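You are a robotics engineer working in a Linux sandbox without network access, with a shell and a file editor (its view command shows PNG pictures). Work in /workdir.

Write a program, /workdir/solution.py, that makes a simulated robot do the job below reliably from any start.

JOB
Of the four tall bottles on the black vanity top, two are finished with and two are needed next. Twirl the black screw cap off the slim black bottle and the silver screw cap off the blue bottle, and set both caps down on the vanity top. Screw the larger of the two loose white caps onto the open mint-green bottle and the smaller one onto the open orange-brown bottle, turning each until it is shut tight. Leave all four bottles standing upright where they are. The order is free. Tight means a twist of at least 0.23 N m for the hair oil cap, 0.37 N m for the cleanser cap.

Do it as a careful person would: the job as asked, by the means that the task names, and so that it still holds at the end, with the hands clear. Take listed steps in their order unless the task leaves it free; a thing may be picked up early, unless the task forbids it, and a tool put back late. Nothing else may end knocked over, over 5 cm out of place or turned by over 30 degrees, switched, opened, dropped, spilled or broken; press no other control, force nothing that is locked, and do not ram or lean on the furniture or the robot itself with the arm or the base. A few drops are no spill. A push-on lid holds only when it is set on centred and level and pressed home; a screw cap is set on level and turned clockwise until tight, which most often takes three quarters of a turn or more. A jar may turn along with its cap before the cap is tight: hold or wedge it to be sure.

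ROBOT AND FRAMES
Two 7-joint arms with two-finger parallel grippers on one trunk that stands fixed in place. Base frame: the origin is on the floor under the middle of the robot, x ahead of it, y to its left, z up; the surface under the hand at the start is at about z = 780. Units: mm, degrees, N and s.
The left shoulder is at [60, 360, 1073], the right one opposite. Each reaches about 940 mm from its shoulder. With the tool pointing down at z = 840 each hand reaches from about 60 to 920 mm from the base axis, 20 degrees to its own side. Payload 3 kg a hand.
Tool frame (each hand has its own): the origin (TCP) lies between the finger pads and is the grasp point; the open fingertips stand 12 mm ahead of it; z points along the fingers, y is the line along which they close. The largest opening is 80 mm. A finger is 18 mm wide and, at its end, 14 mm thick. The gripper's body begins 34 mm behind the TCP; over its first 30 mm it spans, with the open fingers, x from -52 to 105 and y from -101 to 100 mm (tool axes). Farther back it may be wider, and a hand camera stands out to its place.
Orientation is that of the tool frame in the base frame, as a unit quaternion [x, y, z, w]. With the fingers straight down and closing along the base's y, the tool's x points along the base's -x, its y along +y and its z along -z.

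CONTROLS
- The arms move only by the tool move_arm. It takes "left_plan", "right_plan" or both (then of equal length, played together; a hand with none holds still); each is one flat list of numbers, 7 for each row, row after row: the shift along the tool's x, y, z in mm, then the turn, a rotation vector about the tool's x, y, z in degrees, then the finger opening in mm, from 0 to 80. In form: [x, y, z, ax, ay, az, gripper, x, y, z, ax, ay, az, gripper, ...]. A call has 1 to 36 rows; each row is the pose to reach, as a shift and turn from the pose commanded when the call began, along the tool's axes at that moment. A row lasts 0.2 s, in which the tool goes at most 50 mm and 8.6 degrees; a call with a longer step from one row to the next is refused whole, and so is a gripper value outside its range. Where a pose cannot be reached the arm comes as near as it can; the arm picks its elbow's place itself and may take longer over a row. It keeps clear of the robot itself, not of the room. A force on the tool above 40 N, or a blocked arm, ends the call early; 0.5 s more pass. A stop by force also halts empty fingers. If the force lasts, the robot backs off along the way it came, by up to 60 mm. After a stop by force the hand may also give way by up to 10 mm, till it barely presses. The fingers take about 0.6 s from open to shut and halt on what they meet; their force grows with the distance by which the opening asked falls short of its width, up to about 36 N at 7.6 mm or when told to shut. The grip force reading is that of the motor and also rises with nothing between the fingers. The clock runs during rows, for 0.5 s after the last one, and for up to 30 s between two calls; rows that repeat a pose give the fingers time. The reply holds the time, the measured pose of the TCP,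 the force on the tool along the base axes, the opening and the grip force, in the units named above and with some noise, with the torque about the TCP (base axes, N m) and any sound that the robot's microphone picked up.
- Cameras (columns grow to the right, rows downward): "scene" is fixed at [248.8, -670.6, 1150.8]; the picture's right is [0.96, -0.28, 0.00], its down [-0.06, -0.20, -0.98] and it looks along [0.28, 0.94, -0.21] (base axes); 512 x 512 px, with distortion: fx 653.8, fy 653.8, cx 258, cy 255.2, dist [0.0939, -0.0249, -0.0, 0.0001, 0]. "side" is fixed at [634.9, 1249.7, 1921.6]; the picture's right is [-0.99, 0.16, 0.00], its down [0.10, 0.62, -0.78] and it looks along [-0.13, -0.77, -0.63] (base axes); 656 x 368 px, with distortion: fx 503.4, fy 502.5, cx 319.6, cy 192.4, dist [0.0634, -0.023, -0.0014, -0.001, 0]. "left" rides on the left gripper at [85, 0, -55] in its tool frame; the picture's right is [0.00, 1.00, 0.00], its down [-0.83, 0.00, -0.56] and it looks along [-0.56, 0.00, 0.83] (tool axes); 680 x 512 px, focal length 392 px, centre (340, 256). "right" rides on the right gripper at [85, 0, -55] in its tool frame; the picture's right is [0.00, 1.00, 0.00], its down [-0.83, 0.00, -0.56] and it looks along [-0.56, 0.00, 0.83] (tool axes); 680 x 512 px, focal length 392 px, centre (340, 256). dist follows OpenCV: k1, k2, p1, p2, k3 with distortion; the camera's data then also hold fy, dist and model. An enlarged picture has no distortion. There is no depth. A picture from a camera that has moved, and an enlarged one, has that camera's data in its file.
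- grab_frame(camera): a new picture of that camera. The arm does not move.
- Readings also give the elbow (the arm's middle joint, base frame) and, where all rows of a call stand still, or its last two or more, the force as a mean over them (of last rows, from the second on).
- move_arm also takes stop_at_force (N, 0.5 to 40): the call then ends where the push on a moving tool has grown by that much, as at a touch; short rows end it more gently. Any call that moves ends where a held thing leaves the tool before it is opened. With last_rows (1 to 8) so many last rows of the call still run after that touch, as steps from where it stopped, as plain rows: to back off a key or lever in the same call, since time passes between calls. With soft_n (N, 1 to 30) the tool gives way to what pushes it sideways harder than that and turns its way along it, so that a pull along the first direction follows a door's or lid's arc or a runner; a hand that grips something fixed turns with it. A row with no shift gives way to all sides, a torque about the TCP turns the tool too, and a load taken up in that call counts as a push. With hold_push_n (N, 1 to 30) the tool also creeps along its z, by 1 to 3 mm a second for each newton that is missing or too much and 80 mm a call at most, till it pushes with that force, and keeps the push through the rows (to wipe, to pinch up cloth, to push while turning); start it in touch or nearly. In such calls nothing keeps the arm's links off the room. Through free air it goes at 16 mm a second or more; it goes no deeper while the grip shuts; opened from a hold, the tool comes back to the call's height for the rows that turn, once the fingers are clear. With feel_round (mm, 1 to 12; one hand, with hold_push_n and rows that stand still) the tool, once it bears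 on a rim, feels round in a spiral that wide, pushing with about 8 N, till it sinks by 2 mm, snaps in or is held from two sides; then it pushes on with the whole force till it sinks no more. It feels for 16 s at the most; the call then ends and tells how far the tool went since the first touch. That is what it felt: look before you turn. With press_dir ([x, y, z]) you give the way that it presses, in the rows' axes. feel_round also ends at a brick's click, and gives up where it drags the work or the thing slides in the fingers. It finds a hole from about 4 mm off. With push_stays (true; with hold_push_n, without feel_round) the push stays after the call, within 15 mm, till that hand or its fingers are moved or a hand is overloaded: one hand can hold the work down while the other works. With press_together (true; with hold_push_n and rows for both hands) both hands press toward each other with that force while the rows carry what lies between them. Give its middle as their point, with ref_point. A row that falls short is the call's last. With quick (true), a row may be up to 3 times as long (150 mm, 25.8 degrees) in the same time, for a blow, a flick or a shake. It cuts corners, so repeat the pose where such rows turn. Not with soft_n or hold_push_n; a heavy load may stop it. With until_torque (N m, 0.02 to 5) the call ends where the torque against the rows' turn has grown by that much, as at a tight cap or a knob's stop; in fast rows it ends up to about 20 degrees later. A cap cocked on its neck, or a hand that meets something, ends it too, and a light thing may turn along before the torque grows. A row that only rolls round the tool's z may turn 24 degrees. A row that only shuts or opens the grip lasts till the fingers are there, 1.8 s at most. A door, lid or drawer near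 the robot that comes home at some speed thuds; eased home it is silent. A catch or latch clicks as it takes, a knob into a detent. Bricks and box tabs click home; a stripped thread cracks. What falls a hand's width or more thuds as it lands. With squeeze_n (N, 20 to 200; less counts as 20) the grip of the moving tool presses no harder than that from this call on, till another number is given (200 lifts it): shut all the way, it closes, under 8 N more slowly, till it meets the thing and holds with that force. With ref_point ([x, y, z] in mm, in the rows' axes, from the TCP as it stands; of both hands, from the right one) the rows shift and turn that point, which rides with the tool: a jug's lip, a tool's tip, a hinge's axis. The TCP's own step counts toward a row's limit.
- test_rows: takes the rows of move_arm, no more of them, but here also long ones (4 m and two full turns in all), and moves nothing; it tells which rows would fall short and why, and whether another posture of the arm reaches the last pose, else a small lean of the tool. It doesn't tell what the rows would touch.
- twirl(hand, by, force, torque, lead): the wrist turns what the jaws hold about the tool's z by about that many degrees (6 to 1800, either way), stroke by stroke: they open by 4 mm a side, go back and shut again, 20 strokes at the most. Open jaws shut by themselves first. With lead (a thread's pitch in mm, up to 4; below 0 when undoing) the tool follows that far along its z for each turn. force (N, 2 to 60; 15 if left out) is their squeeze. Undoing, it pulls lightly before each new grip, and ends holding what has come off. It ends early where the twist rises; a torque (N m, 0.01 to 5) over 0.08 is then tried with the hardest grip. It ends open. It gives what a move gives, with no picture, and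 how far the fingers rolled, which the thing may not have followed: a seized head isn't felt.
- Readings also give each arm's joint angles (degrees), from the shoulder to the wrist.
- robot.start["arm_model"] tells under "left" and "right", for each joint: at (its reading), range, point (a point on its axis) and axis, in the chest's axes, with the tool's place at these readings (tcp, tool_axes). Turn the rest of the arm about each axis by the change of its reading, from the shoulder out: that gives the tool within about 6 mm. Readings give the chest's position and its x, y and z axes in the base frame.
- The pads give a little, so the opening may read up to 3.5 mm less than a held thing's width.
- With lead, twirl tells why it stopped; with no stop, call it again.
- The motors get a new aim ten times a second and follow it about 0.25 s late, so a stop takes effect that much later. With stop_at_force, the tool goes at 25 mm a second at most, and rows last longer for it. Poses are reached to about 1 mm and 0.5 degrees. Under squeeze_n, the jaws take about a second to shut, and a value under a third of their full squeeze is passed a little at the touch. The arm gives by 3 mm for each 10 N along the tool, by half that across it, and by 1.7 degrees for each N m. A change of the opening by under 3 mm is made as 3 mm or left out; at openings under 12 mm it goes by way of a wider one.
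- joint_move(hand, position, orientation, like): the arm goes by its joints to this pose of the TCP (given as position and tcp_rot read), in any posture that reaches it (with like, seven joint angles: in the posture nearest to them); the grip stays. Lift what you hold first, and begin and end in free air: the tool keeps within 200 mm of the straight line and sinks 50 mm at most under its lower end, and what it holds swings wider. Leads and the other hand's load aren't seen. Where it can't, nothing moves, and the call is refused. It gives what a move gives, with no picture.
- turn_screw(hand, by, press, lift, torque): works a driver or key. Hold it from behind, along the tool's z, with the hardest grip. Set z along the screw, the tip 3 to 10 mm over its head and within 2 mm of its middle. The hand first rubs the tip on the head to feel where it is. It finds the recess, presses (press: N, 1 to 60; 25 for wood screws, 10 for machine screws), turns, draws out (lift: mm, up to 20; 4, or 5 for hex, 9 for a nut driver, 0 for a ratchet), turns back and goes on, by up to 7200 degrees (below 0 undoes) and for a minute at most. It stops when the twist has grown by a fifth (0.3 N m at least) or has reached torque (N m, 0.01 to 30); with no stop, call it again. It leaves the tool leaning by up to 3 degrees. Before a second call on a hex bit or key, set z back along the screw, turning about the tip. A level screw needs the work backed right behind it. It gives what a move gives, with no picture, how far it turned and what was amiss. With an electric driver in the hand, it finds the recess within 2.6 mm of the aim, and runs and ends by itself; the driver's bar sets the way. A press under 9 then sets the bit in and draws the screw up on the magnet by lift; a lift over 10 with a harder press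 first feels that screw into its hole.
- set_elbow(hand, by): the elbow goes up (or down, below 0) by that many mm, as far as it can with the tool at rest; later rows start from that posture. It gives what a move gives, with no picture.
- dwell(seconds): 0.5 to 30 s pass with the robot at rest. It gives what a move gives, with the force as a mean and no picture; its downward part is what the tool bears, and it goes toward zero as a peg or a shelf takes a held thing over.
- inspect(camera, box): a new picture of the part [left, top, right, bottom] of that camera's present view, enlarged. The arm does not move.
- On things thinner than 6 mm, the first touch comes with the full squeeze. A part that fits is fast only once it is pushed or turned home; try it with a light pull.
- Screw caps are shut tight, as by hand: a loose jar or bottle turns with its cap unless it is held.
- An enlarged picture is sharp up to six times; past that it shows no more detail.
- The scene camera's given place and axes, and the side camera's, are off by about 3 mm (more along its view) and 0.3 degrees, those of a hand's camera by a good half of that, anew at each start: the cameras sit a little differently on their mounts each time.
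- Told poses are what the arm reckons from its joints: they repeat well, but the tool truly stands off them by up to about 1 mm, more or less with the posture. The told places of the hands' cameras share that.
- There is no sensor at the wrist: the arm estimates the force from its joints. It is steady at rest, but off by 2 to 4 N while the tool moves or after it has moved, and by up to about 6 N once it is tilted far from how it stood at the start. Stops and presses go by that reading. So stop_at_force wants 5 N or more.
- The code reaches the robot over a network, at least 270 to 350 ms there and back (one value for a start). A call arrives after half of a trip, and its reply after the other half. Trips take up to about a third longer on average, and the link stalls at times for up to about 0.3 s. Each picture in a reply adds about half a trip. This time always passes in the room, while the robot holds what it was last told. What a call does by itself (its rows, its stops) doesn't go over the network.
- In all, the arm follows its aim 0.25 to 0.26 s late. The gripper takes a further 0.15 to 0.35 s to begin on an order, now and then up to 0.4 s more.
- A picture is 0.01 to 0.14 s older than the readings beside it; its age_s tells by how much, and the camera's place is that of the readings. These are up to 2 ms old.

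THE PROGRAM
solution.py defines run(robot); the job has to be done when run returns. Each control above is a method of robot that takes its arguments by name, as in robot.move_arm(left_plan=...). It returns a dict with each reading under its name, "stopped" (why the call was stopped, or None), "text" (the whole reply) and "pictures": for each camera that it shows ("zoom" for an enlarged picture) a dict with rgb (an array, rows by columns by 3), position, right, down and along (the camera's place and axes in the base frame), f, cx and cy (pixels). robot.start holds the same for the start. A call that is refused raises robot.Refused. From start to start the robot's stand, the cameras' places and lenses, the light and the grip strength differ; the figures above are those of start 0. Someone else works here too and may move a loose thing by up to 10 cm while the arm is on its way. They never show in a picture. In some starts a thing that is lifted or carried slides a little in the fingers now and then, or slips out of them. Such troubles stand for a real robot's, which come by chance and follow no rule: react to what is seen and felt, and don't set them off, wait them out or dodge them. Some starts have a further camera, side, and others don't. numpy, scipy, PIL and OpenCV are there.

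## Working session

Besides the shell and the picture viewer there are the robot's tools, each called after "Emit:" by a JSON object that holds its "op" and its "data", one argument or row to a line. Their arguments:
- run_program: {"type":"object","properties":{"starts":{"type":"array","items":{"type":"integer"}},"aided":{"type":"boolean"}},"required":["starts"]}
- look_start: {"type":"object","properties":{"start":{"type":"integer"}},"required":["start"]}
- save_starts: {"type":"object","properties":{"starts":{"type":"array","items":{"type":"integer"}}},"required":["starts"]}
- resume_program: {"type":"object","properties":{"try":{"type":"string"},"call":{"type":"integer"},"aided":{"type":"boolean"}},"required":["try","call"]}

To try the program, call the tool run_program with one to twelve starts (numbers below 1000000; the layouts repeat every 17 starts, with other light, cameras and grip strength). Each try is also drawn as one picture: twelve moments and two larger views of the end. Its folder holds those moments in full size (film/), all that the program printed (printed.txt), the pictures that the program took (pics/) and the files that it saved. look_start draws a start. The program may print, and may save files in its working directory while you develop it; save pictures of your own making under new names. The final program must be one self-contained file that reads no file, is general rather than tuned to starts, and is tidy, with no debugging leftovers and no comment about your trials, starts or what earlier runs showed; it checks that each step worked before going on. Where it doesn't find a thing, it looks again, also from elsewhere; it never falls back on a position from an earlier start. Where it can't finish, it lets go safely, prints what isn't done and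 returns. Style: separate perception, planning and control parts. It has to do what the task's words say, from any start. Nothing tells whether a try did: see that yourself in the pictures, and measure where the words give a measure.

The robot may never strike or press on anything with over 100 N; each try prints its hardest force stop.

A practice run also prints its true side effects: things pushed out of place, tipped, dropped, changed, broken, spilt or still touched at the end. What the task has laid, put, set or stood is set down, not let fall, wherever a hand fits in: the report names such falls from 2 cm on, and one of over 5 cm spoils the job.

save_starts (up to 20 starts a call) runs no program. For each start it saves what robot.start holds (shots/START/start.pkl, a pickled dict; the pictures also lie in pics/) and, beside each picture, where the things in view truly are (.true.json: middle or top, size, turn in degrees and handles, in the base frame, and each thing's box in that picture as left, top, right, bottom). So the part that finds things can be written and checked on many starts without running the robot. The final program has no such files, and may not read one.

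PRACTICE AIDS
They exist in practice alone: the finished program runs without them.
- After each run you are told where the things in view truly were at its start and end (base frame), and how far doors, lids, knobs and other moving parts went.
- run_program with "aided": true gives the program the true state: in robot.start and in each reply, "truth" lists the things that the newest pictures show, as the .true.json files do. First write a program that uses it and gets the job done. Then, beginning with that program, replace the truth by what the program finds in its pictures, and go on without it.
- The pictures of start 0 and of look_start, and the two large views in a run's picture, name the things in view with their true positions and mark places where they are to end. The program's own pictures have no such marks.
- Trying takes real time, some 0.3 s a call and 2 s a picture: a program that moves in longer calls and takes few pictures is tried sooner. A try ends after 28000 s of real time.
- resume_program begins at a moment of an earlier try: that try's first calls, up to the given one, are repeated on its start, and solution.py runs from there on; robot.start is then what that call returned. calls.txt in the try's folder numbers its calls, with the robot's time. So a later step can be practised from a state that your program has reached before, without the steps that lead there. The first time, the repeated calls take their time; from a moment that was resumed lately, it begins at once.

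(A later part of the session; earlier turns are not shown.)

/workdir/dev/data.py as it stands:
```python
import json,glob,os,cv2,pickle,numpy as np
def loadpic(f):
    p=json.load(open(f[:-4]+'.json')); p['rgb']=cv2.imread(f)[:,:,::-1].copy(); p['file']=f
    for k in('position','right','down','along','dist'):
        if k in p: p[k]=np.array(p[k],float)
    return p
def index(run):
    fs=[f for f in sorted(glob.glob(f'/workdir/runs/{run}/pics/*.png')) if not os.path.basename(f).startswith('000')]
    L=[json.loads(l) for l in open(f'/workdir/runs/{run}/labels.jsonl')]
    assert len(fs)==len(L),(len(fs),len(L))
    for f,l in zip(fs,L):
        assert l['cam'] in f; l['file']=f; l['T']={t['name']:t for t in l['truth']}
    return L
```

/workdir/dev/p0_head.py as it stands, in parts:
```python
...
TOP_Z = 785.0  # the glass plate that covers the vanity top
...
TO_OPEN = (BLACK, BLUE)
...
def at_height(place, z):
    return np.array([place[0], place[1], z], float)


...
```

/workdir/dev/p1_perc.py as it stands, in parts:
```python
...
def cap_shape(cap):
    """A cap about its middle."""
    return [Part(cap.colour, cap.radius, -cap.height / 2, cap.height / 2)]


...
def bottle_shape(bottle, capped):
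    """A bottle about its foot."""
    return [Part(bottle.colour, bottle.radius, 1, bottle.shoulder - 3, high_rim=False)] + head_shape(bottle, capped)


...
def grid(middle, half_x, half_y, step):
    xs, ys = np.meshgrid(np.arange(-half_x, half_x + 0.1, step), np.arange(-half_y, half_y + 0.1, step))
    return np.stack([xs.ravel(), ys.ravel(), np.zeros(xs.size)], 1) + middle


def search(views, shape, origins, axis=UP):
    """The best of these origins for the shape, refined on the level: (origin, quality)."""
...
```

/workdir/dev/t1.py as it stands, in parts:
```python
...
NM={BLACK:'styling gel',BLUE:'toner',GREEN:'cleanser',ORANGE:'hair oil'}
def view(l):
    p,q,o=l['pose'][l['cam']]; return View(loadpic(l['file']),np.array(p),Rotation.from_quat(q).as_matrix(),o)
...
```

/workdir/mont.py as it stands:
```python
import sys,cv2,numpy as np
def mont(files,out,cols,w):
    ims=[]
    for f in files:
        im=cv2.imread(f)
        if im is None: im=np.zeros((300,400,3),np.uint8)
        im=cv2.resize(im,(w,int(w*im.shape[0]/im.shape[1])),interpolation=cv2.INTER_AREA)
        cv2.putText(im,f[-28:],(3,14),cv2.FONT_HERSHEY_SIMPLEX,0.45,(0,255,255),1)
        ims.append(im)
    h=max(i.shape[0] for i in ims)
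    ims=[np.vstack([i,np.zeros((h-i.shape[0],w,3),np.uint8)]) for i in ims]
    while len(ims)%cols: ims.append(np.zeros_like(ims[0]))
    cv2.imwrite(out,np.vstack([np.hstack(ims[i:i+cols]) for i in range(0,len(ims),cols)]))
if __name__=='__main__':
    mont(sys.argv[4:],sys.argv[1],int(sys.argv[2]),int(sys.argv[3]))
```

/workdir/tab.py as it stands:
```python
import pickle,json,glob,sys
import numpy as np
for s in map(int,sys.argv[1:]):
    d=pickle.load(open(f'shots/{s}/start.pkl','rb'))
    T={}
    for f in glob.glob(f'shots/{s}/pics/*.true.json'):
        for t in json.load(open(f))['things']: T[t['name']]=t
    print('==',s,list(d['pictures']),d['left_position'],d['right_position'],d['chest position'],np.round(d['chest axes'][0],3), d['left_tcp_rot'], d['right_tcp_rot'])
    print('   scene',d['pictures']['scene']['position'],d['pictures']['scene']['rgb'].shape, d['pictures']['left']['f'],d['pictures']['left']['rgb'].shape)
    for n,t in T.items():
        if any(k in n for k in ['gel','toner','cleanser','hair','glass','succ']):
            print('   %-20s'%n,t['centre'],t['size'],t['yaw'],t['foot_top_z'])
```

```bash
cd /workdir; ls runs/006_start1 runs/006_start1/pics | head -150 | tr '\n' ' '; echo; python3 - <<'E'
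import sys; sys.path.insert(0,'dev')
from data import *
L=index('006_start1')
for i,l in enumerate(L): print(i,l['cam'],l['tag'],os.path.basename(l['file']))
print(L[0]['truth'][0])
E
python3 tab.py 0 1 2 3 4 5 6 7 8 9 10 11 12 13 14 15 16
```

```text
runs/006_start1: calls.txt film film.png labels.jsonl pics printed.txt solution.py  runs/006_start1/pics: 000_left.json 000_left.png 000_right.json 000_right.png 000_scene.json 000_scene.png 000_side.json 000_side.png 003_left.json 003_left.png 004_right.json 004_right.png 013_right.json 013_right.png 016_right.json 016_right.png 020_right.json 020_right.png 022_right.json 022_right.png 024_right.json 024_right.png 027_right.json 027_right.png 030_right.json 030_right.png 034_right.json 034_right.png 037_right.json 037_right.png 040_right.json 040_right.png 044_right.json 044_right.png 046_left.json 046_left.png 049_left.json 049_left.png 051_left.json 051_left.png 053_left.json 053_left.png 057_right.json 057_right.png 059_left.json 059_left.png 061_right.json 061_right.png 062_left.json 062_left.png 065_left.json 065_left.png 072_left.json 072_left.png 077_right.json 077_right.png 081_right.json 081_right.png 084_right.json 084_right.png 086_right.json 086_right.png 090_right.json 090_right.png 093_left.json 093_left.png 095_left.json 095_left.png 097_left.json 097_left.png 100_left.json 100_left.png 103_right.json 103_right.png 104_left.json 104_left.png 107_right.json 107_right.png 108_left.json 108_left.png 111_left.json 111_left.png 118_left.json 118_left.png 130_right.json 130_right.png 132_right.json 132_right.png 134_right.json 134_right.png 136_right.json 136_right.png 140_left.json 140_left.png 145_left.json 145_left.png 146_right.json 146_right.png 150_right.json 150_right.png 156_left.json 156_left.png 161_left.json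 161_left.png 164_right.json 164_right.png 167_right.json 167_right.png 169_right.json 169_right.png 171_right.json 171_right.png 174_left.json 174_left.png 179_left.json 179_left.png 180_right.json 180_right.png 184_right.json 184_right.png 190_left.json 190_left.png 195_left.json 195_left.png 
0 left survey 003_left.png
1 right survey 004_right.png
2 right high:cleanser cap 013_right.png
3 right low:cleanser cap 016_right.png
4 right at:cleanser cap 020_right.png
5 right gripped:cleanser cap 022_right.png
6 right lifted:cleanser cap 024_right.png
7 right lost:cleanser cap 027_right.png
8 right high:cleanser cap 030_right.png
9 right low:cleanser cap 034_right.png
10 right at:cleanser cap 037_right.png
11 right gripped:cleanser cap 040_right.png
12 right lifted:cleanser cap 044_right.png
13 left far:cleanser bottle 046_left.png
14 left mid:cleanser bottle 049_left.png
15 left near:cleanser bottle 051_left.png
16 left at:cleanser bottle 053_left.png
17 right over:cleanser cap 057_right.png
18 left over:cleanser cap 059_left.png
19 right seated:cleanser cap 061_right.png
20 left seated:cleanser cap 062_left.png
21 left tight:cleanser cap 065_left.png
22 left after:cleanser bottle 072_left.png
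23 right high:hair oil cap 077_right.png
24 right low:hair oil cap 081_right.png
25 right at:hair oil cap 084_right.png
26 right gripped:hair oil cap 086_right.png
27 right lifted:hair oil cap 090_right.png
28 left far:hair oil bottle 093_left.png
29 left mid:hair oil bottle 095_left.png
30 left near:hair oil bottle 097_left.png
31 left at:hair oil bottle 100_left.png
32 right over:hair oil cap 103_right.png
33 left over:hair oil cap 104_left.png
34 right seated:hair oil cap 107_right.png
35 left seated:hair oil cap 108_left.png
36 left tight:hair oil cap 111_left.png
37 left after:hair oil bottle 118_left.png
38 right far:styling gel bottle 130_right.png
39 right mid:styling gel bottle 132_right.png
40 right near:styling gel bottle 134_right.png
41 right at:styling gel bottle 136_right.png
42 left high:styling gel cap 140_left.png
43 left lifted:styling gel cap 145_left.png
44 right open:styling gel bottle 146_right.png
45 right after:styling gel bottle 150_right.png
46 left low:styling gel cap 156_left.png
47 left put:styling gel cap 161_left.png
48 right far:toner bottle 164_right.png
49 right mid:toner bottle 167_right.png
50 right near:toner bottle 169_right.png
51 right at:toner bottle 171_right.png
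52 left high:toner cap 174_left.png
53 left lifted:toner cap 179_left.png
54 right open:toner bottle 180_right.png
55 right after:toner bottle 184_right.png
56 left low:toner cap 190_left.png
57 left put:toner cap 195_left.png
{'name': 'styling gel bottle', 'centre': [625.0, 113.0, 861.0], 'size': [31.0, 31.0, 152.0], 'yaw': -95.0, 'tilt': 0, 'foot_top_z': [785.0, 937.0]}
== 0 ['scene', 'right', 'left', 'side'] [457.7, 245.2, 1108.2] [550.3, -150.2, 1130.6] [0.0, -0.1, 1073.0] [1. 0. 0.] [0.0, 1.0, 0.0, 0.0] [0.0, 1.0, 0.0, 0.0]
   scene [ 248.8 -670.6 1150.8] (512, 512, 3) 391.8 (512, 680, 3)
   styling gel bottle   [556.0, 278.0, 861.0] [31.0, 31.0, 152.0] -85.0 [785.0, 937.0]
   toner bottle         [569.0, 148.0, 851.0] [37.0, 37.0, 132.0] -85.0 [785.0, 917.0]
   cleanser bottle      [581.0, 19.0, 863.0] [35.0, 35.0, 156.0] -85.0 [785.0, 941.0]
   hair oil bottle      [594.0, -111.0, 856.0] [40.0, 40.0, 142.0] -85.0 [785.0, 927.0]
   styling gel cap      [556.0, 278.0, 932.0] [26.0, 26.0, 25.0] -85.0 [920.0, 945.0]
   toner cap            [569.0, 148.0, 914.0] [35.0, 35.0, 30.0] -85.0 [899.0, 929.0]
   hair oil cap         [504.0, -120.0, 793.0] [27.0, 27.0, 16.0] -85.0 [785.0, 801.0]
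   cleanser cap         [492.0, 9.0, 799.0] [33.0, 33.0, 28.0] -85.0 [785.0, 813.0]
   potted succulent     [805.0, -276.0, 880.0] [135.0, 141.0, 177.0] -85.0 [792.0, 969.0]
   glass plate          [612.0, 82.0, 782.0] [606.0, 318.0, 5.0] -83.0 [780.0, 785.0]
== 1 ['scene', 'right', 'left', 'side'] [602.4, 161.7, 1128.7] [525.9, -403.7, 1174.4] [-0.0, -0.0, 1073.2] [1. 0. 0.] [0.0, 1.0, 0.001, 0.0] [0.0, 1.0, 0.0, 0.0]
   scene [ 228.1 -811.6 1312.6] (512, 512, 3) 391.8 (512, 680, 3)
   styling gel bottle   [625.0, 113.0, 861.0] [31.0, 31.0, 152.0] -95.0 [785.0, 937.0]
   toner bottle         [615.0, -17.0, 851.0] [37.0, 37.0, 132.0] -95.0 [785.0, 917.0]
   cleanser bottle      [604.0, -146.0, 863.0] [35.0, 35.0, 156.0] -95.0 [785.0, 941.0]
   hair oil bottle      [594.0, -276.0, 856.0] [40.0, 40.0, 142.0] -95.0 [785.0, 927.0]
   styling gel cap      [625.0, 113.0, 932.0] [26.0, 26.0, 25.0] -95.0 [920.0, 945.0]
   toner cap            [615.0, -17.0, 914.0] [35.0, 35.0, 30.0] -95.0 [899.0, 929.0]
   rose hair clip       [812.0, -597.0, 1259.0] [62.0, 56.0, 39.0] -138.0 [1218.0, 1299.0]
   lily hair clip       [747.0, -664.0, 1095.0] [49.0, 55.0, 27.0] -138.0 [1058.0, 1132.0]
== 2 ['scene', 'right', 'left', 'side'] [671.8, 133.4, 1073.3] [589.7, -376.1, 1152.7] [-0.1, -0.0, 1073.1] [1. 0. 0.] [-0.002, 1.0, 0.0, 0.0] [0.0, 1.0, 0.0, 0.0]
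   scene [ 219.5  937.9 1427.2] (512, 512, 3) 391.8 (512, 680, 3)
   styling gel bottle   [615.0, 113.0, 861.0] [31.0, 31.0, 152.0] -97.0 [785.0, 937.0]
   toner bottle         [600.0, -16.0, 851.0] [37.0, 37.0, 132.0] -97.0 [785.0, 917.0]
   cleanser bottle      [585.0, -146.0, 863.0] [35.0, 35.0, 156.0] -97.0 [785.0, 941.0]
   hair oil bottle      [570.0, -275.0, 856.0] [40.0, 40.0, 142.0] -97.0 [785.0, 927.0]
   styling gel cap      [615.0, 113.0, 932.0] [26.0, 26.0, 25.0] -97.0 [920.0, 945.0]
   toner cap            [600.0, -16.0, 914.0] [35.0, 35.0, 30.0] -97.0 [899.0, 929.0]
   rose hair clip       [775.0, -604.0, 1259.0] [62.0, 56.0, 39.0] -140.0 [1218.0, 1299.0]
   lily hair clip       [827.0, -568.0, 1105.0] [43.0, 53.0, 27.0] -140.0 [1072.0, 1139.0]
== 3 ['scene', 'right', 'left', 'side'] [642.7, 238.5, 1119.1] [527.9, -341.2, 1138.3] [0.1, 0.2, 1073.2] [1. 0. 0.] [0.0, 1.0, 0.0, 0.0] [0.001, 1.0, 0.0, 0.001]
   scene [  53.5  674.3 1168.6] (512, 512, 3) 391.8 (512, 680, 3)
   styling gel bottle   [596.0, 167.0, 861.0] [31.0, 31.0, 152.0] -96.0 [785.0, 937.0]
   toner bottle         [583.0, 38.0, 851.0] [37.0, 37.0, 132.0] -96.0 [785.0, 917.0]
   cleanser bottle      [569.0, -92.0, 863.0] [35.0, 35.0, 156.0] -96.0 [785.0, 941.0]
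   hair oil bottle      [556.0, -221.0, 856.0] [40.0, 40.0, 142.0] -96.0 [785.0, 927.0]
   styling gel cap      [596.0, 167.0, 932.0] [26.0, 26.0, 25.0] -96.0 [920.0, 945.0]
   toner cap            [583.0, 38.0, 914.0] [35.0, 35.0, 30.0] -96.0 [899.0, 929.0]
   rose hair clip       [733.0, -578.0, 1163.0] [49.0, 51.0, 35.0] -139.0 [1137.0, 1190.0]
   lily hair clip       [699.0, -613.0, 1095.0] [49.0, 55.0, 27.0] -139.0 [1058.0, 1132.0]
== 4 ['scene', 'right', 'left', 'side'] [594.8, 208.0, 1084.5] [579.8, -252.4, 1120.7] [0.1, -0.0, 1073.1] [1. 0. 0.] [0.0, 1.0, 0.0, 0.0] [0.0, 1.0, 0.0, 0.0]
   scene [ 156.7  655.6 1235. ] (512, 512, 3) 391.8 (512, 680, 3)
   styling gel bottle   [587.0, 209.0, 861.0] [31.0, 31.0, 152.0] -85.0 [785.0, 937.0]
   toner bottle         [598.0, 79.0, 851.0] [37.0, 37.0, 132.0] -85.0 [785.0, 917.0]
   cleanser bottle      [610.0, -50.0, 863.0] [35.0, 35.0, 156.0] -85.0 [785.0, 941.0]
   hair oil bottle      [621.0, -180.0, 856.0] [40.0, 40.0, 142.0] -85.0 [785.0, 927.0]
   styling gel cap      [587.0, 209.0, 932.0] [26.0, 26.0, 25.0] -85.0 [920.0, 945.0]
   toner cap            [598.0, 79.0, 914.0] [35.0, 35.0, 30.0] -85.0 [899.0, 929.0]
   hair oil cap         [532.0, -188.0, 793.0] [27.0, 27.0, 16.0] -85.0 [785.0, 801.0]
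   potted succulent     [832.0, -346.0, 880.0] [135.0, 141.0, 177.0] -85.0 [792.0, 969.0]
   glass plate          [641.0, 13.0, 782.0] [606.0, 318.0, 5.0] -83.0 [780.0, 785.0]
== 5 ['scene', 'right', 'left', 'side'] [605.9, 182.5, 1167.0] [586.2, -355.3, 1124.0] [-0.1, -0.0, 1073.0] [ 1. -0.  0.] [0.0, 1.0, -0.001, 0.001] [0.001, 1.0, 0.0, -0.001]
   scene [  -62.1 -1056.4  1315.2] (512, 512, 3) 391.8 (512, 680, 3)
   styling gel bottle   [622.0, 193.0, 861.0] [31.0, 31.0, 152.0] -88.0 [785.0, 937.0]
   toner bottle         [625.0, 63.0, 851.0] [37.0, 37.0, 132.0] -88.0 [785.0, 917.0]
   cleanser bottle      [629.0, -67.0, 863.0] [35.0, 35.0, 156.0] -88.0 [785.0, 941.0]
   hair oil bottle      [633.0, -197.0, 856.0] [40.0, 40.0, 142.0] -88.0 [785.0, 927.0]
   styling gel cap      [622.0, 193.0, 932.0] [26.0, 26.0, 25.0] -88.0 [920.0, 945.0]
   toner cap            [625.0, 63.0, 914.0] [35.0, 35.0, 30.0] -88.0 [899.0, 929.0]
   lily hair clip       [850.0, -543.0, 1042.0] [39.0, 40.0, 22.0] -131.0 [1016.0, 1068.0]
   potted succulent     [833.0, -375.0, 880.0] [135.0, 141.0, 177.0] -88.0 [792.0, 969.0]
== 6 ['scene', 'right', 'left', 'side'] [565.8, 262.9, 1099.9] [533.1, -164.4, 1108.7] [0.2, 0.1, 1073.0] [ 1. -0.  0.] [0.0, 1.0, 0.0, 0.0] [0.0, 1.0, 0.0, 0.0]
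   scene [  89.9 -617.4 1207.2] (512, 512, 3) 391.8 (512, 680, 3)
   styling gel bottle   [549.0, 271.0, 861.0] [31.0, 31.0, 152.0] -85.0 [785.0, 937.0]
   toner bottle         [560.0, 141.0, 851.0] [37.0, 37.0, 132.0] -85.0 [785.0, 917.0]
   cleanser bottle      [572.0, 12.0, 863.0] [35.0, 35.0, 156.0] -85.0 [785.0, 941.0]
   hair oil bottle      [583.0, -118.0, 856.0] [40.0, 40.0, 142.0] -85.0 [785.0, 927.0]
   styling gel cap      [549.0, 271.0, 932.0] [26.0, 26.0, 25.0] -85.0 [920.0, 945.0]
   toner cap            [560.0, 141.0, 914.0] [35.0, 35.0, 30.0] -85.0 [899.0, 929.0]
   hair oil cap         [494.0, -127.0, 793.0] [27.0, 27.0, 16.0] -85.0 [785.0, 801.0]
== 7 ['scene', 'right', 'left', 'side'] [474.9, 216.8, 1109.6] [497.2, -283.8, 1072.7] [-0.0, 0.2, 1072.7] [1. 0. 0.] [0.0, 1.0, 0.0, 0.0] [-0.001, 1.0, 0.0, 0.0]
   scene [ 206.5  644.8 1231.4] (512, 512, 3) 391.8 (512, 680, 3)
   styling gel bottle   [624.0, 184.0, 861.0] [31.0, 31.0, 152.0] -86.0 [785.0, 937.0]
   toner bottle         [633.0, 55.0, 851.0] [37.0, 37.0, 132.0] -86.0 [785.0, 917.0]
   cleanser bottle      [641.0, -75.0, 863.0] [35.0, 35.0, 156.0] -86.0 [785.0, 941.0]
   hair oil bottle      [650.0, -205.0, 856.0] [40.0, 40.0, 142.0] -86.0 [785.0, 927.0]
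   styling gel cap      [624.0, 184.0, 932.0] [26.0, 26.0, 25.0] -86.0 [920.0, 945.0]
   hair oil cap         [560.0, -212.0, 793.0] [27.0, 27.0, 16.0] -86.0 [785.0, 801.0]
   toner cap            [633.0, 55.0, 914.0] [35.0, 35.0, 30.0] -86.0 [899.0, 929.0]
   cleanser cap         [552.0, -82.0, 799.0] [33.0, 33.0, 28.0] -86.0 [785.0, 813.0]
   dahlia hair clip     [508.0, -513.0, 796.0] [39.0, 43.0, 23.0] -129.0 [785.0, 808.0]
   potted succulent     [857.0, -376.0, 880.0] [135.0, 141.0, 177.0] -86.0 [792.0, 969.0]
   glass plate          [674.0, -13.0, 782.0] [606.0, 318.0, 5.0] -84.0 [780.0, 785.0]
   hair brush           [565.0, -626.0, 799.0] [80.0, 38.0, 231.0] -129.0 [684.0, 915.0]
== 8 ['scene', 'right', 'left', 'side'] [522.6, 191.4, 1176.2] [516.4, -280.7, 1175.9] [-0.1, -0.1, 1073.1] [1. 0. 0.] [0.0, 1.0, 0.0, 0.0] [0.0, 1.0, 0.0, 0.0]
   scene [  -19.3 -1007.6  1303.9] (512, 512, 3) 391.8 (512, 680, 3)
   styling gel bottle   [637.0, 189.0, 861.0] [31.0, 31.0, 152.0] -91.0 [785.0, 937.0]
   toner bottle         [635.0, 59.0, 851.0] [37.0, 37.0, 132.0] -91.0 [785.0, 917.0]
   cleanser bottle      [633.0, -71.0, 863.0] [35.0, 35.0, 156.0] -91.0 [785.0, 941.0]
   hair oil bottle      [630.0, -201.0, 856.0] [40.0, 40.0, 142.0] -91.0 [785.0, 927.0]
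   styling gel cap      [637.0, 189.0, 932.0] [26.0, 26.0, 25.0] -91.0 [920.0, 945.0]
   toner cap            [635.0, 59.0, 914.0] [35.0, 35.0, 30.0] -91.0 [899.0, 929.0]
   hair oil cap         [540.0, -200.0, 793.0] [27.0, 27.0, 16.0] -91.0 [785.0, 801.0]
   cleanser cap         [543.0, -70.0, 799.0] [33.0, 33.0, 28.0] -91.0 [785.0, 813.0]
   potted succulent     [822.0, -389.0, 880.0] [135.0, 141.0, 177.0] -91.0 [792.0, 969.0]
   dahlia hair clip     [464.0, -496.0, 796.0] [39.0, 43.0, 23.0] -134.0 [785.0, 808.0]
== 9 ['scene', 'right', 'left', 'side'] [574.1, 396.9, 1124.3] [585.8, -204.2, 1119.7] [-0.1, -0.0, 1072.8] [1. 0. 0.] [-0.001, 1.0, 0.0, 0.0] [0.0, 1.0, 0.0, 0.001]
   scene [ 196.2 -664.9 1272.7] (512, 512, 3) 391.8 (512, 680, 3)
   styling gel bottle   [552.0, 285.0, 861.0] [31.0, 31.0, 152.0] -85.0 [785.0, 937.0]
   toner bottle         [564.0, 155.0, 851.0] [37.0, 37.0, 132.0] -85.0 [785.0, 917.0]
   cleanser bottle      [576.0, 26.0, 863.0] [35.0, 35.0, 156.0] -85.0 [785.0, 941.0]
   hair oil bottle      [588.0, -103.0, 856.0] [40.0, 40.0, 142.0] -85.0 [785.0, 927.0]
   styling gel cap      [552.0, 285.0, 932.0] [26.0, 26.0, 25.0] -85.0 [920.0, 945.0]
== 10 ['scene', 'right', 'left', 'side'] [570.1, 143.0, 1108.3] [426.1, -312.5, 1122.4] [0.1, 0.0, 1072.9] [1. 0. 0.] [0.0, 1.0, 0.0, 0.0] [-0.001, 1.0, 0.0, 0.0]
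   scene [ 376.  -785.3 1280.9] (512, 512, 3) 391.8 (512, 680, 3)
   styling gel bottle   [639.0, 125.0, 861.0] [31.0, 31.0, 152.0] -92.0 [785.0, 937.0]
   toner bottle         [635.0, -5.0, 851.0] [37.0, 37.0, 132.0] -92.0 [785.0, 917.0]
   cleanser bottle      [632.0, -135.0, 863.0] [35.0, 35.0, 156.0] -92.0 [785.0, 941.0]
   hair oil bottle      [629.0, -265.0, 856.0] [40.0, 40.0, 142.0] -92.0 [785.0, 927.0]
   styling gel cap      [639.0, 125.0, 932.0] [26.0, 26.0, 25.0] -92.0 [920.0, 945.0]
   toner cap            [635.0, -5.0, 914.0] [35.0, 35.0, 30.0] -92.0 [899.0, 929.0]
   hair oil cap         [539.0, -264.0, 793.0] [27.0, 27.0, 16.0] -92.0 [785.0, 801.0]
   cleanser cap         [542.0, -134.0, 799.0] [33.0, 33.0, 28.0] -92.0 [785.0, 813.0]
== 11 ['scene', 'right', 'left', 'side'] [536.3, 244.1, 1158.3] [514.5, -215.3, 1137.6] [-0.0, -0.0, 1073.1] [ 1. -0.  0.] [0.001, 1.0, 0.0, 0.0] [0.0, 1.0, 0.0, 0.0]
   scene [ 199.6 -675.5 1271. ] (512, 512, 3) 391.8 (512, 680, 3)
   styling gel bottle   [594.0, 182.0, 861.0] [31.0, 31.0, 152.0] -89.0 [785.0, 937.0]
   toner bottle         [595.0, 52.0, 851.0] [37.0, 37.0, 132.0] -89.0 [785.0, 917.0]
   cleanser bottle      [597.0, -78.0, 863.0] [35.0, 35.0, 156.0] -89.0 [785.0, 941.0]
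   hair oil bottle      [599.0, -208.0, 856.0] [40.0, 40.0, 142.0] -89.0 [785.0, 927.0]
   styling gel cap      [594.0, 182.0, 932.0] [26.0, 26.0, 25.0] -89.0 [920.0, 945.0]
   toner cap            [595.0, 52.0, 914.0] [35.0, 35.0, 30.0] -89.0 [899.0, 929.0]
   hair oil cap         [509.0, -210.0, 793.0] [27.0, 27.0, 16.0] -89.0 [785.0, 801.0]
   cleanser cap         [507.0, -80.0, 799.0] [33.0, 33.0, 28.0] -89.0 [785.0, 813.0]
== 12 ['scene', 'right', 'left', 'side'] [545.3, 198.4, 1105.9] [596.9, -298.0, 1129.6] [0.1, -0.1, 1072.9] [ 1. -0.  0.] [0.0, 1.0, 0.001, -0.001] [0.0, 1.0, 0.0, 0.0]
   scene [ 276.3  654.3 1265.6] (512, 512, 3) 391.8 (512, 680, 3)
   styling gel bottle   [610.0, 173.0, 861.0] [31.0, 31.0, 152.0] -88.0 [785.0, 937.0]
   toner bottle         [614.0, 43.0, 851.0] [37.0, 37.0, 132.0] -88.0 [785.0, 917.0]
   cleanser bottle      [617.0, -87.0, 863.0] [35.0, 35.0, 156.0] -88.0 [785.0, 941.0]
   hair oil bottle      [621.0, -217.0, 856.0] [40.0, 40.0, 142.0] -88.0 [785.0, 927.0]
   styling gel cap      [610.0, 173.0, 932.0] [26.0, 26.0, 25.0] -88.0 [920.0, 945.0]
   toner cap            [614.0, 43.0, 914.0] [35.0, 35.0, 30.0] -88.0 [899.0, 929.0]
   potted succulent     [821.0, -395.0, 880.0] [135.0, 141.0, 177.0] -88.0 [792.0, 969.0]
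   rose hair clip       [873.0, -512.0, 1259.0] [62.0, 56.0, 39.0] -131.0 [1218.0, 1299.0]
   hair oil cap         [531.0, -221.0, 793.0] [27.0, 27.0, 16.0] -88.0 [785.0, 801.0]
   lily hair clip       [918.0, -470.0, 1105.0] [43.0, 53.0, 27.0] -131.0 [1072.0, 1139.0]
== 13 ['scene', 'right', 'left', 'side'] [509.6, 246.9, 1078.4] [623.6, -189.8, 1075.0] [-0.1, 0.1, 1073.2] [1. 0. 0.] [0.0, 1.0, 0.0, 0.0] [-0.001, 1.0, 0.001, 0.0]
   scene [  225.5 -1016.6  1324.6] (512, 512, 3) 391.8 (512, 680, 3)
   styling gel bottle   [590.0, 227.0, 861.0] [31.0, 31.0, 152.0] -88.0 [785.0, 937.0]
   toner bottle         [595.0, 97.0, 851.0] [37.0, 37.0, 132.0] -88.0 [785.0, 917.0]
   cleanser bottle      [599.0, -33.0, 863.0] [35.0, 35.0, 156.0] -88.0 [785.0, 941.0]
   hair oil bottle      [603.0, -163.0, 856.0] [40.0, 40.0, 142.0] -88.0 [785.0, 927.0]
   styling gel cap      [590.0, 227.0, 932.0] [26.0, 26.0, 25.0] -88.0 [920.0, 945.0]
   toner cap            [595.0, 97.0, 914.0] [35.0, 35.0, 30.0] -88.0 [899.0, 929.0]
   potted succulent     [804.0, -341.0, 880.0] [135.0, 141.0, 177.0] -88.0 [792.0, 969.0]
   hair oil cap         [514.0, -167.0, 793.0] [27.0, 27.0, 16.0] -88.0 [785.0, 801.0]
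   cleanser cap         [509.0, -37.0, 799.0] [33.0, 33.0, 28.0] -88.0 [785.0, 813.0]
   glass plate          [634.0, 28.0, 782.0] [606.0, 318.0, 5.0] -86.0 [780.0, 785.0]
== 14 ['scene', 'right', 'left', 'side'] [583.1, 307.6, 1149.7] [614.2, -260.8, 1091.4] [-0.0, -0.1, 1073.1] [1. 0. 0.] [0.0, 1.0, -0.001, 0.0] [0.0, 1.0, 0.0, 0.0]
   scene [ 215.1  728.7 1285.2] (512, 512, 3) 391.8 (512, 680, 3)
   styling gel bottle   [586.0, 263.0, 861.0] [31.0, 31.0, 152.0] -85.0 [785.0, 937.0]
   toner bottle         [598.0, 134.0, 851.0] [37.0, 37.0, 132.0] -85.0 [785.0, 917.0]
   cleanser bottle      [610.0, 5.0, 863.0] [35.0, 35.0, 156.0] -85.0 [785.0, 941.0]
   hair oil bottle      [622.0, -125.0, 856.0] [40.0, 40.0, 142.0] -85.0 [785.0, 927.0]
   styling gel cap      [586.0, 263.0, 932.0] [26.0, 26.0, 25.0] -85.0 [920.0, 945.0]
   toner cap            [598.0, 134.0, 914.0] [35.0, 35.0, 30.0] -85.0 [899.0, 929.0]
   potted succulent     [834.0, -290.0, 880.0] [135.0, 141.0, 177.0] -85.0 [792.0, 969.0]
   lily hair clip       [862.0, -456.0, 1042.0] [39.0, 40.0, 22.0] -128.0 [1016.0, 1068.0]
   rose hair clip       [867.0, -440.0, 1163.0] [49.0, 51.0, 35.0] -128.0 [1137.0, 1190.0]
== 15 ['scene', 'right', 'left', 'side'] [635.0, 253.3, 1103.0] [632.9, -195.0, 1129.7] [-0.1, -0.1, 1073.0] [1. 0. 0.] [0.0, 1.0, 0.0, 0.0] [0.001, 1.0, 0.001, 0.001]
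   scene [ 310.6  723.9 1271.2] (512, 512, 3) 391.8 (512, 680, 3)
   styling gel bottle   [597.0, 245.0, 861.0] [31.0, 31.0, 152.0] -86.0 [785.0, 937.0]
   toner bottle         [605.0, 115.0, 851.0] [37.0, 37.0, 132.0] -86.0 [785.0, 917.0]
   cleanser bottle      [614.0, -15.0, 863.0] [35.0, 35.0, 156.0] -86.0 [785.0, 941.0]
   hair oil bottle      [622.0, -145.0, 856.0] [40.0, 40.0, 142.0] -86.0 [785.0, 927.0]
   styling gel cap      [597.0, 245.0, 932.0] [26.0, 26.0, 25.0] -86.0 [920.0, 945.0]
   toner cap            [605.0, 115.0, 914.0] [35.0, 35.0, 30.0] -86.0 [899.0, 929.0]
   potted succulent     [829.0, -316.0, 880.0] [135.0, 141.0, 177.0] -86.0 [792.0, 969.0]
   rose hair clip       [857.0, -466.0, 1163.0] [49.0, 51.0, 35.0] -129.0 [1137.0, 1190.0]
   lily hair clip       [928.0, -387.0, 1105.0] [43.0, 53.0, 27.0] -129.0 [1072.0, 1139.0]
   hair oil cap         [532.0, -152.0, 793.0] [27.0, 27.0, 16.0] -86.0 [785.0, 801.0]
== 16 ['scene', 'right', 'left', 'side'] [484.4, 202.2, 1115.4] [519.5, -260.4, 1080.7] [0.1, -0.1, 1073.1] [1. 0. 0.] [0.0, 1.0, 0.0, 0.0] [0.0, 1.0, 0.001, 0.001]
   scene [ 109.3 -643.3 1284.3] (512, 512, 3) 391.8 (512, 680, 3)
   styling gel bottle   [647.0, 172.0, 861.0] [31.0, 31.0, 152.0] -94.0 [785.0, 937.0]
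   toner bottle         [639.0, 42.0, 851.0] [37.0, 37.0, 132.0] -94.0 [785.0, 917.0]
   cleanser bottle      [631.0, -87.0, 863.0] [35.0, 35.0, 156.0] -94.0 [785.0, 941.0]
   hair oil bottle      [623.0, -217.0, 856.0] [40.0, 40.0, 142.0] -94.0 [785.0, 927.0]
   styling gel cap      [647.0, 172.0, 932.0] [26.0, 26.0, 25.0] -94.0 [920.0, 945.0]
   hair oil cap         [533.0, -213.0, 793.0] [27.0, 27.0, 16.0] -94.0 [785.0, 801.0]
   toner cap            [639.0, 42.0, 914.0] [35.0, 35.0, 30.0] -94.0 [899.0, 929.0]
   cleanser cap         [541.0, -83.0, 799.0] [33.0, 33.0, 28.0] -94.0 [785.0, 813.0]
   potted succulent     [806.0, -413.0, 880.0] [135.0, 141.0, 177.0] -94.0 [792.0, 969.0]
   dahlia hair clip     [443.0, -505.0, 796.0] [39.0, 43.0, 23.0] -137.0 [785.0, 808.0]
   glass plate          [672.0, -30.0, 782.0] [606.0, 318.0, 5.0] -92.0 [780.0, 785.0]
```

View /workdir/start0/pics/000_scene.png

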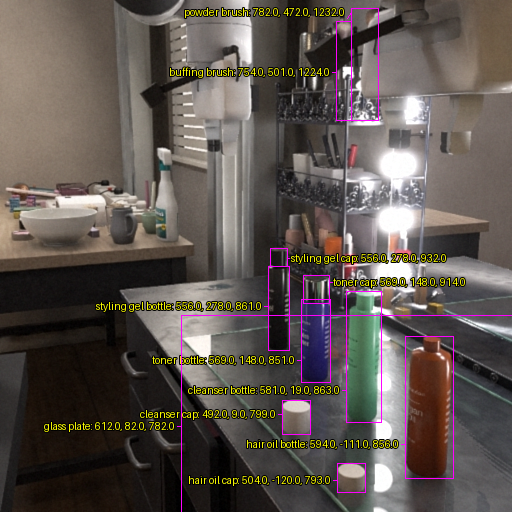

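```bash
cd /workdir; P=runs/006_start1/pics; python3 mont.py v/a.png 4 420 $P/003_left.png $P/004_right.png $P/030_right.png $P/034_right.png $P/037_right.png $P/040_right.png $P/044_right.png $P/046_left.png $P/049_left.png $P/051_left.png $P/053_left.png $P/057_right.png $P/059_left.png $P/061_right.png $P/062_left.png $P/065_left.png;  python3 mont.py v/b.png 4 420 $P/081_right.png $P/090_right.png $P/103_right.png $P/104_left.png $P/108_left.png $P/111_left.png $P/130_right.png $P/132_right.png $P/136_right.png $P/140_left.png $P/145_left.png $P/146_right.png $P/161_left.png $P/174_left.png $P/180_right.png $P/195_left.png
```

```text
(no output)
```

View /workdir/v/a.png

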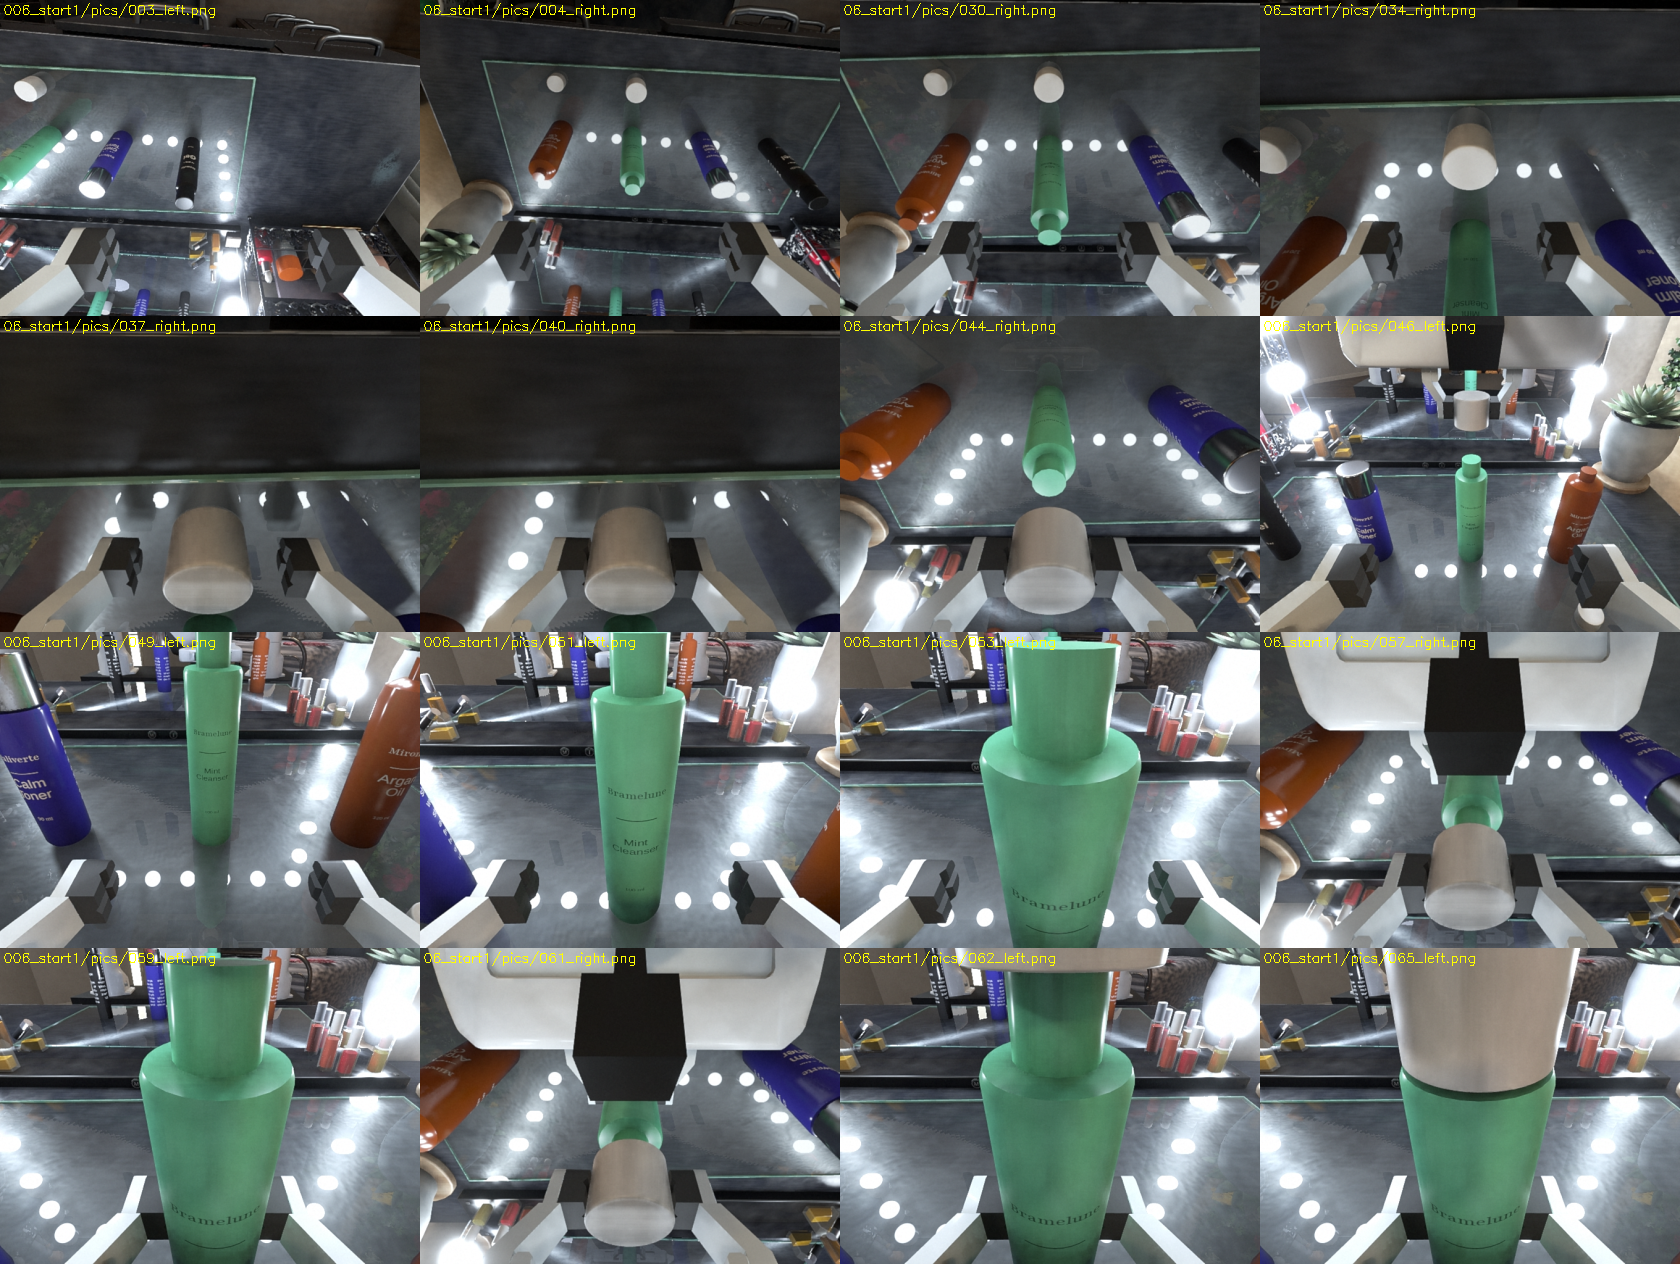

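View /workdir/v/b.png

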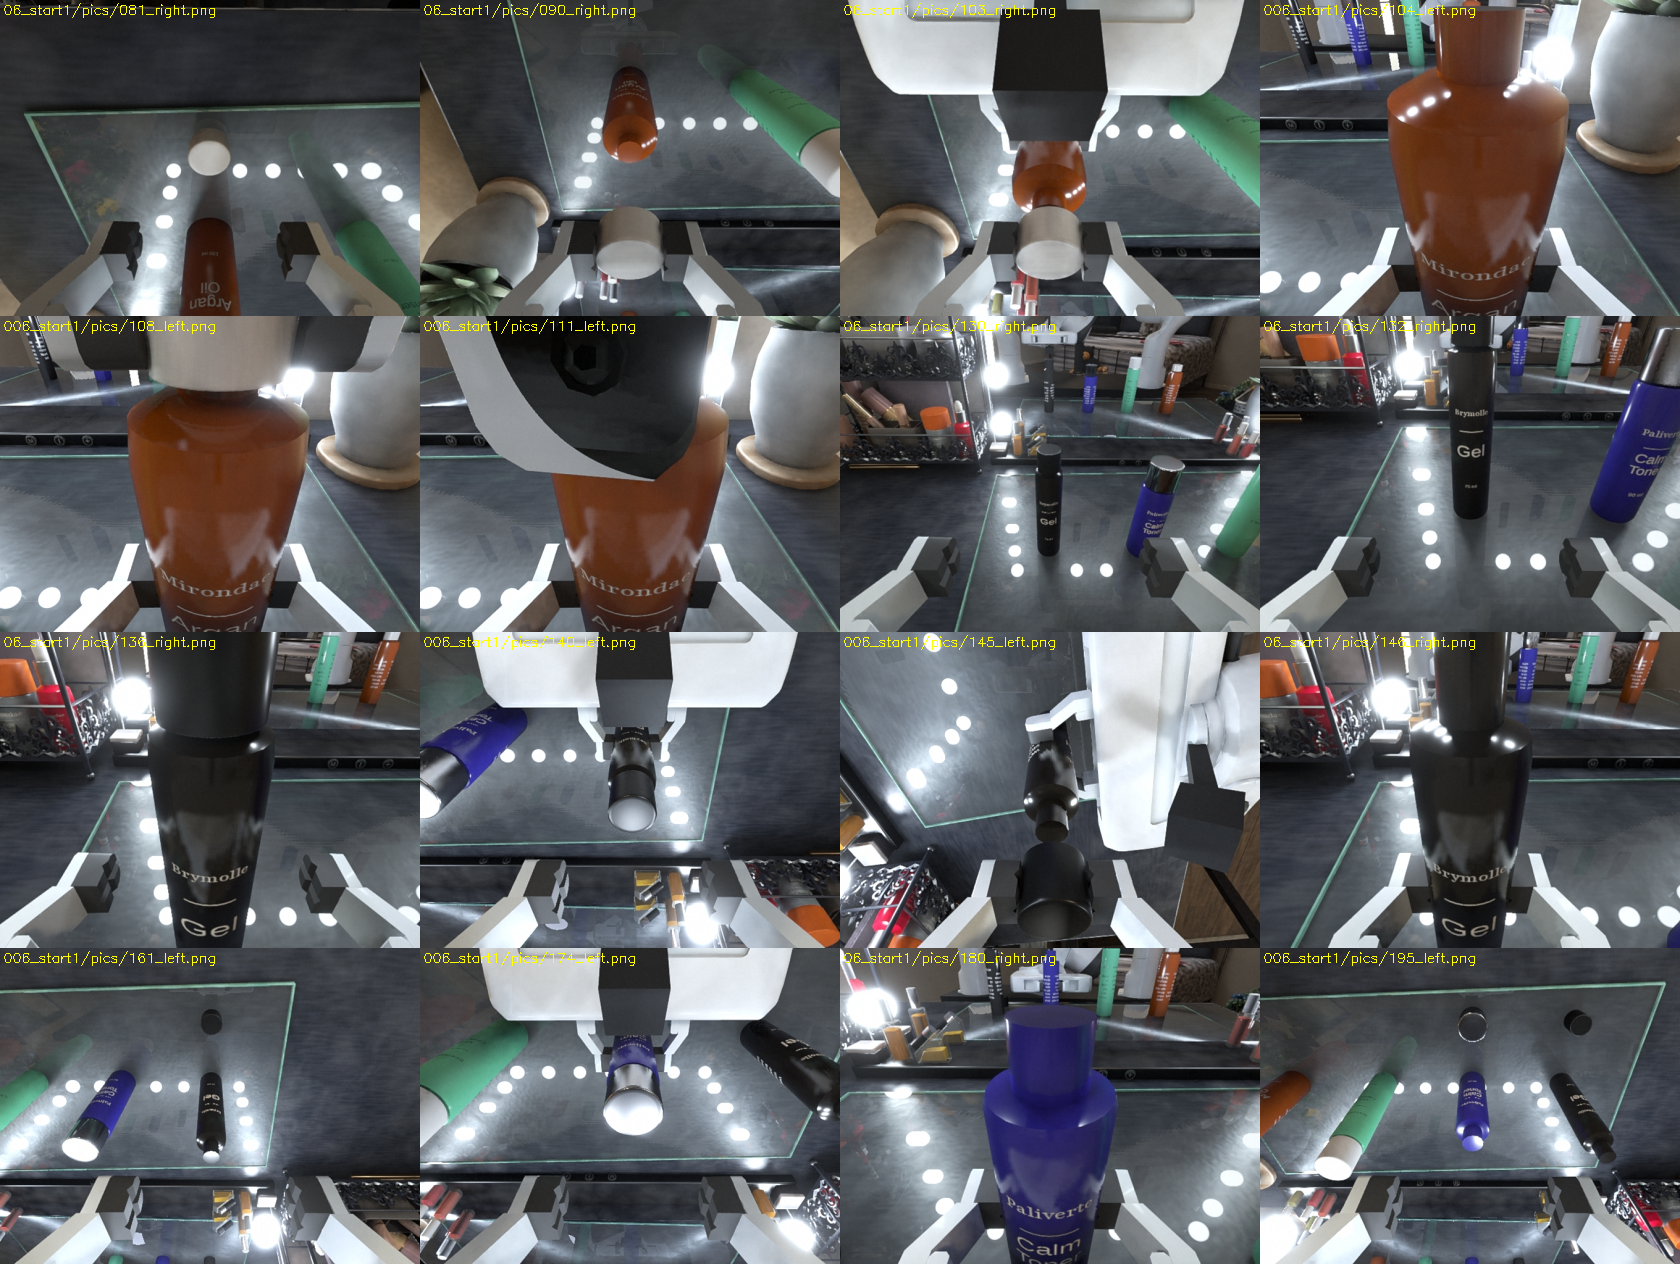

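```bash
cd /workdir/dev; cat > t2.py <<'E'
from t1 import *
BY={v:k for k,v in NM.items()}
rs=np.random.RandomState(0)
for run in ['006_start1','006_start2','006_start3','006_start4']:
    L=index(run); W={}
    for l in L:
        W.update(l['T'])
        if ':' not in l['tag']: continue
        tag,nm=l['tag'].split(':'); b=BY[nm.rsplit(' ',1)[0]]; t=time.time()
        c=np.array(W[nm]['centre'])
        if tag in('far','mid','near','at') and 'bottle' in nm:
            v=view(l); sh=bottle_shape(b,b in TO_OPEN)
            o,q=search([v],sh,grid(at_height(c+rs.uniform(-5,5,3),TOP_Z),120,120,4))
            print(run,l['tag'],(o-c)[:2],round(q,2),round(time.time()-t,2))
        if tag in('high','low','put','lost') and 'cap' in nm and c[2]<803:
            v=view(l); sh=cap_shape(b.cap)
            o,q=search([v],sh,grid(at_height(c+rs.uniform(-5,5,3),TOP_Z+b.cap.height/2),120,120,3))
            print(run,l['tag'],(o-c)[:2],round(q,2),round(time.time()-t,2))
E
python3 t2.py | sort -k2,4 -s | awk '{printf "%s\n",$0}' | sed 's/006_start//' | paste - - - - | column -t -s$'\t' | cut -c1-230
```

```text
bash: column: command not found
```

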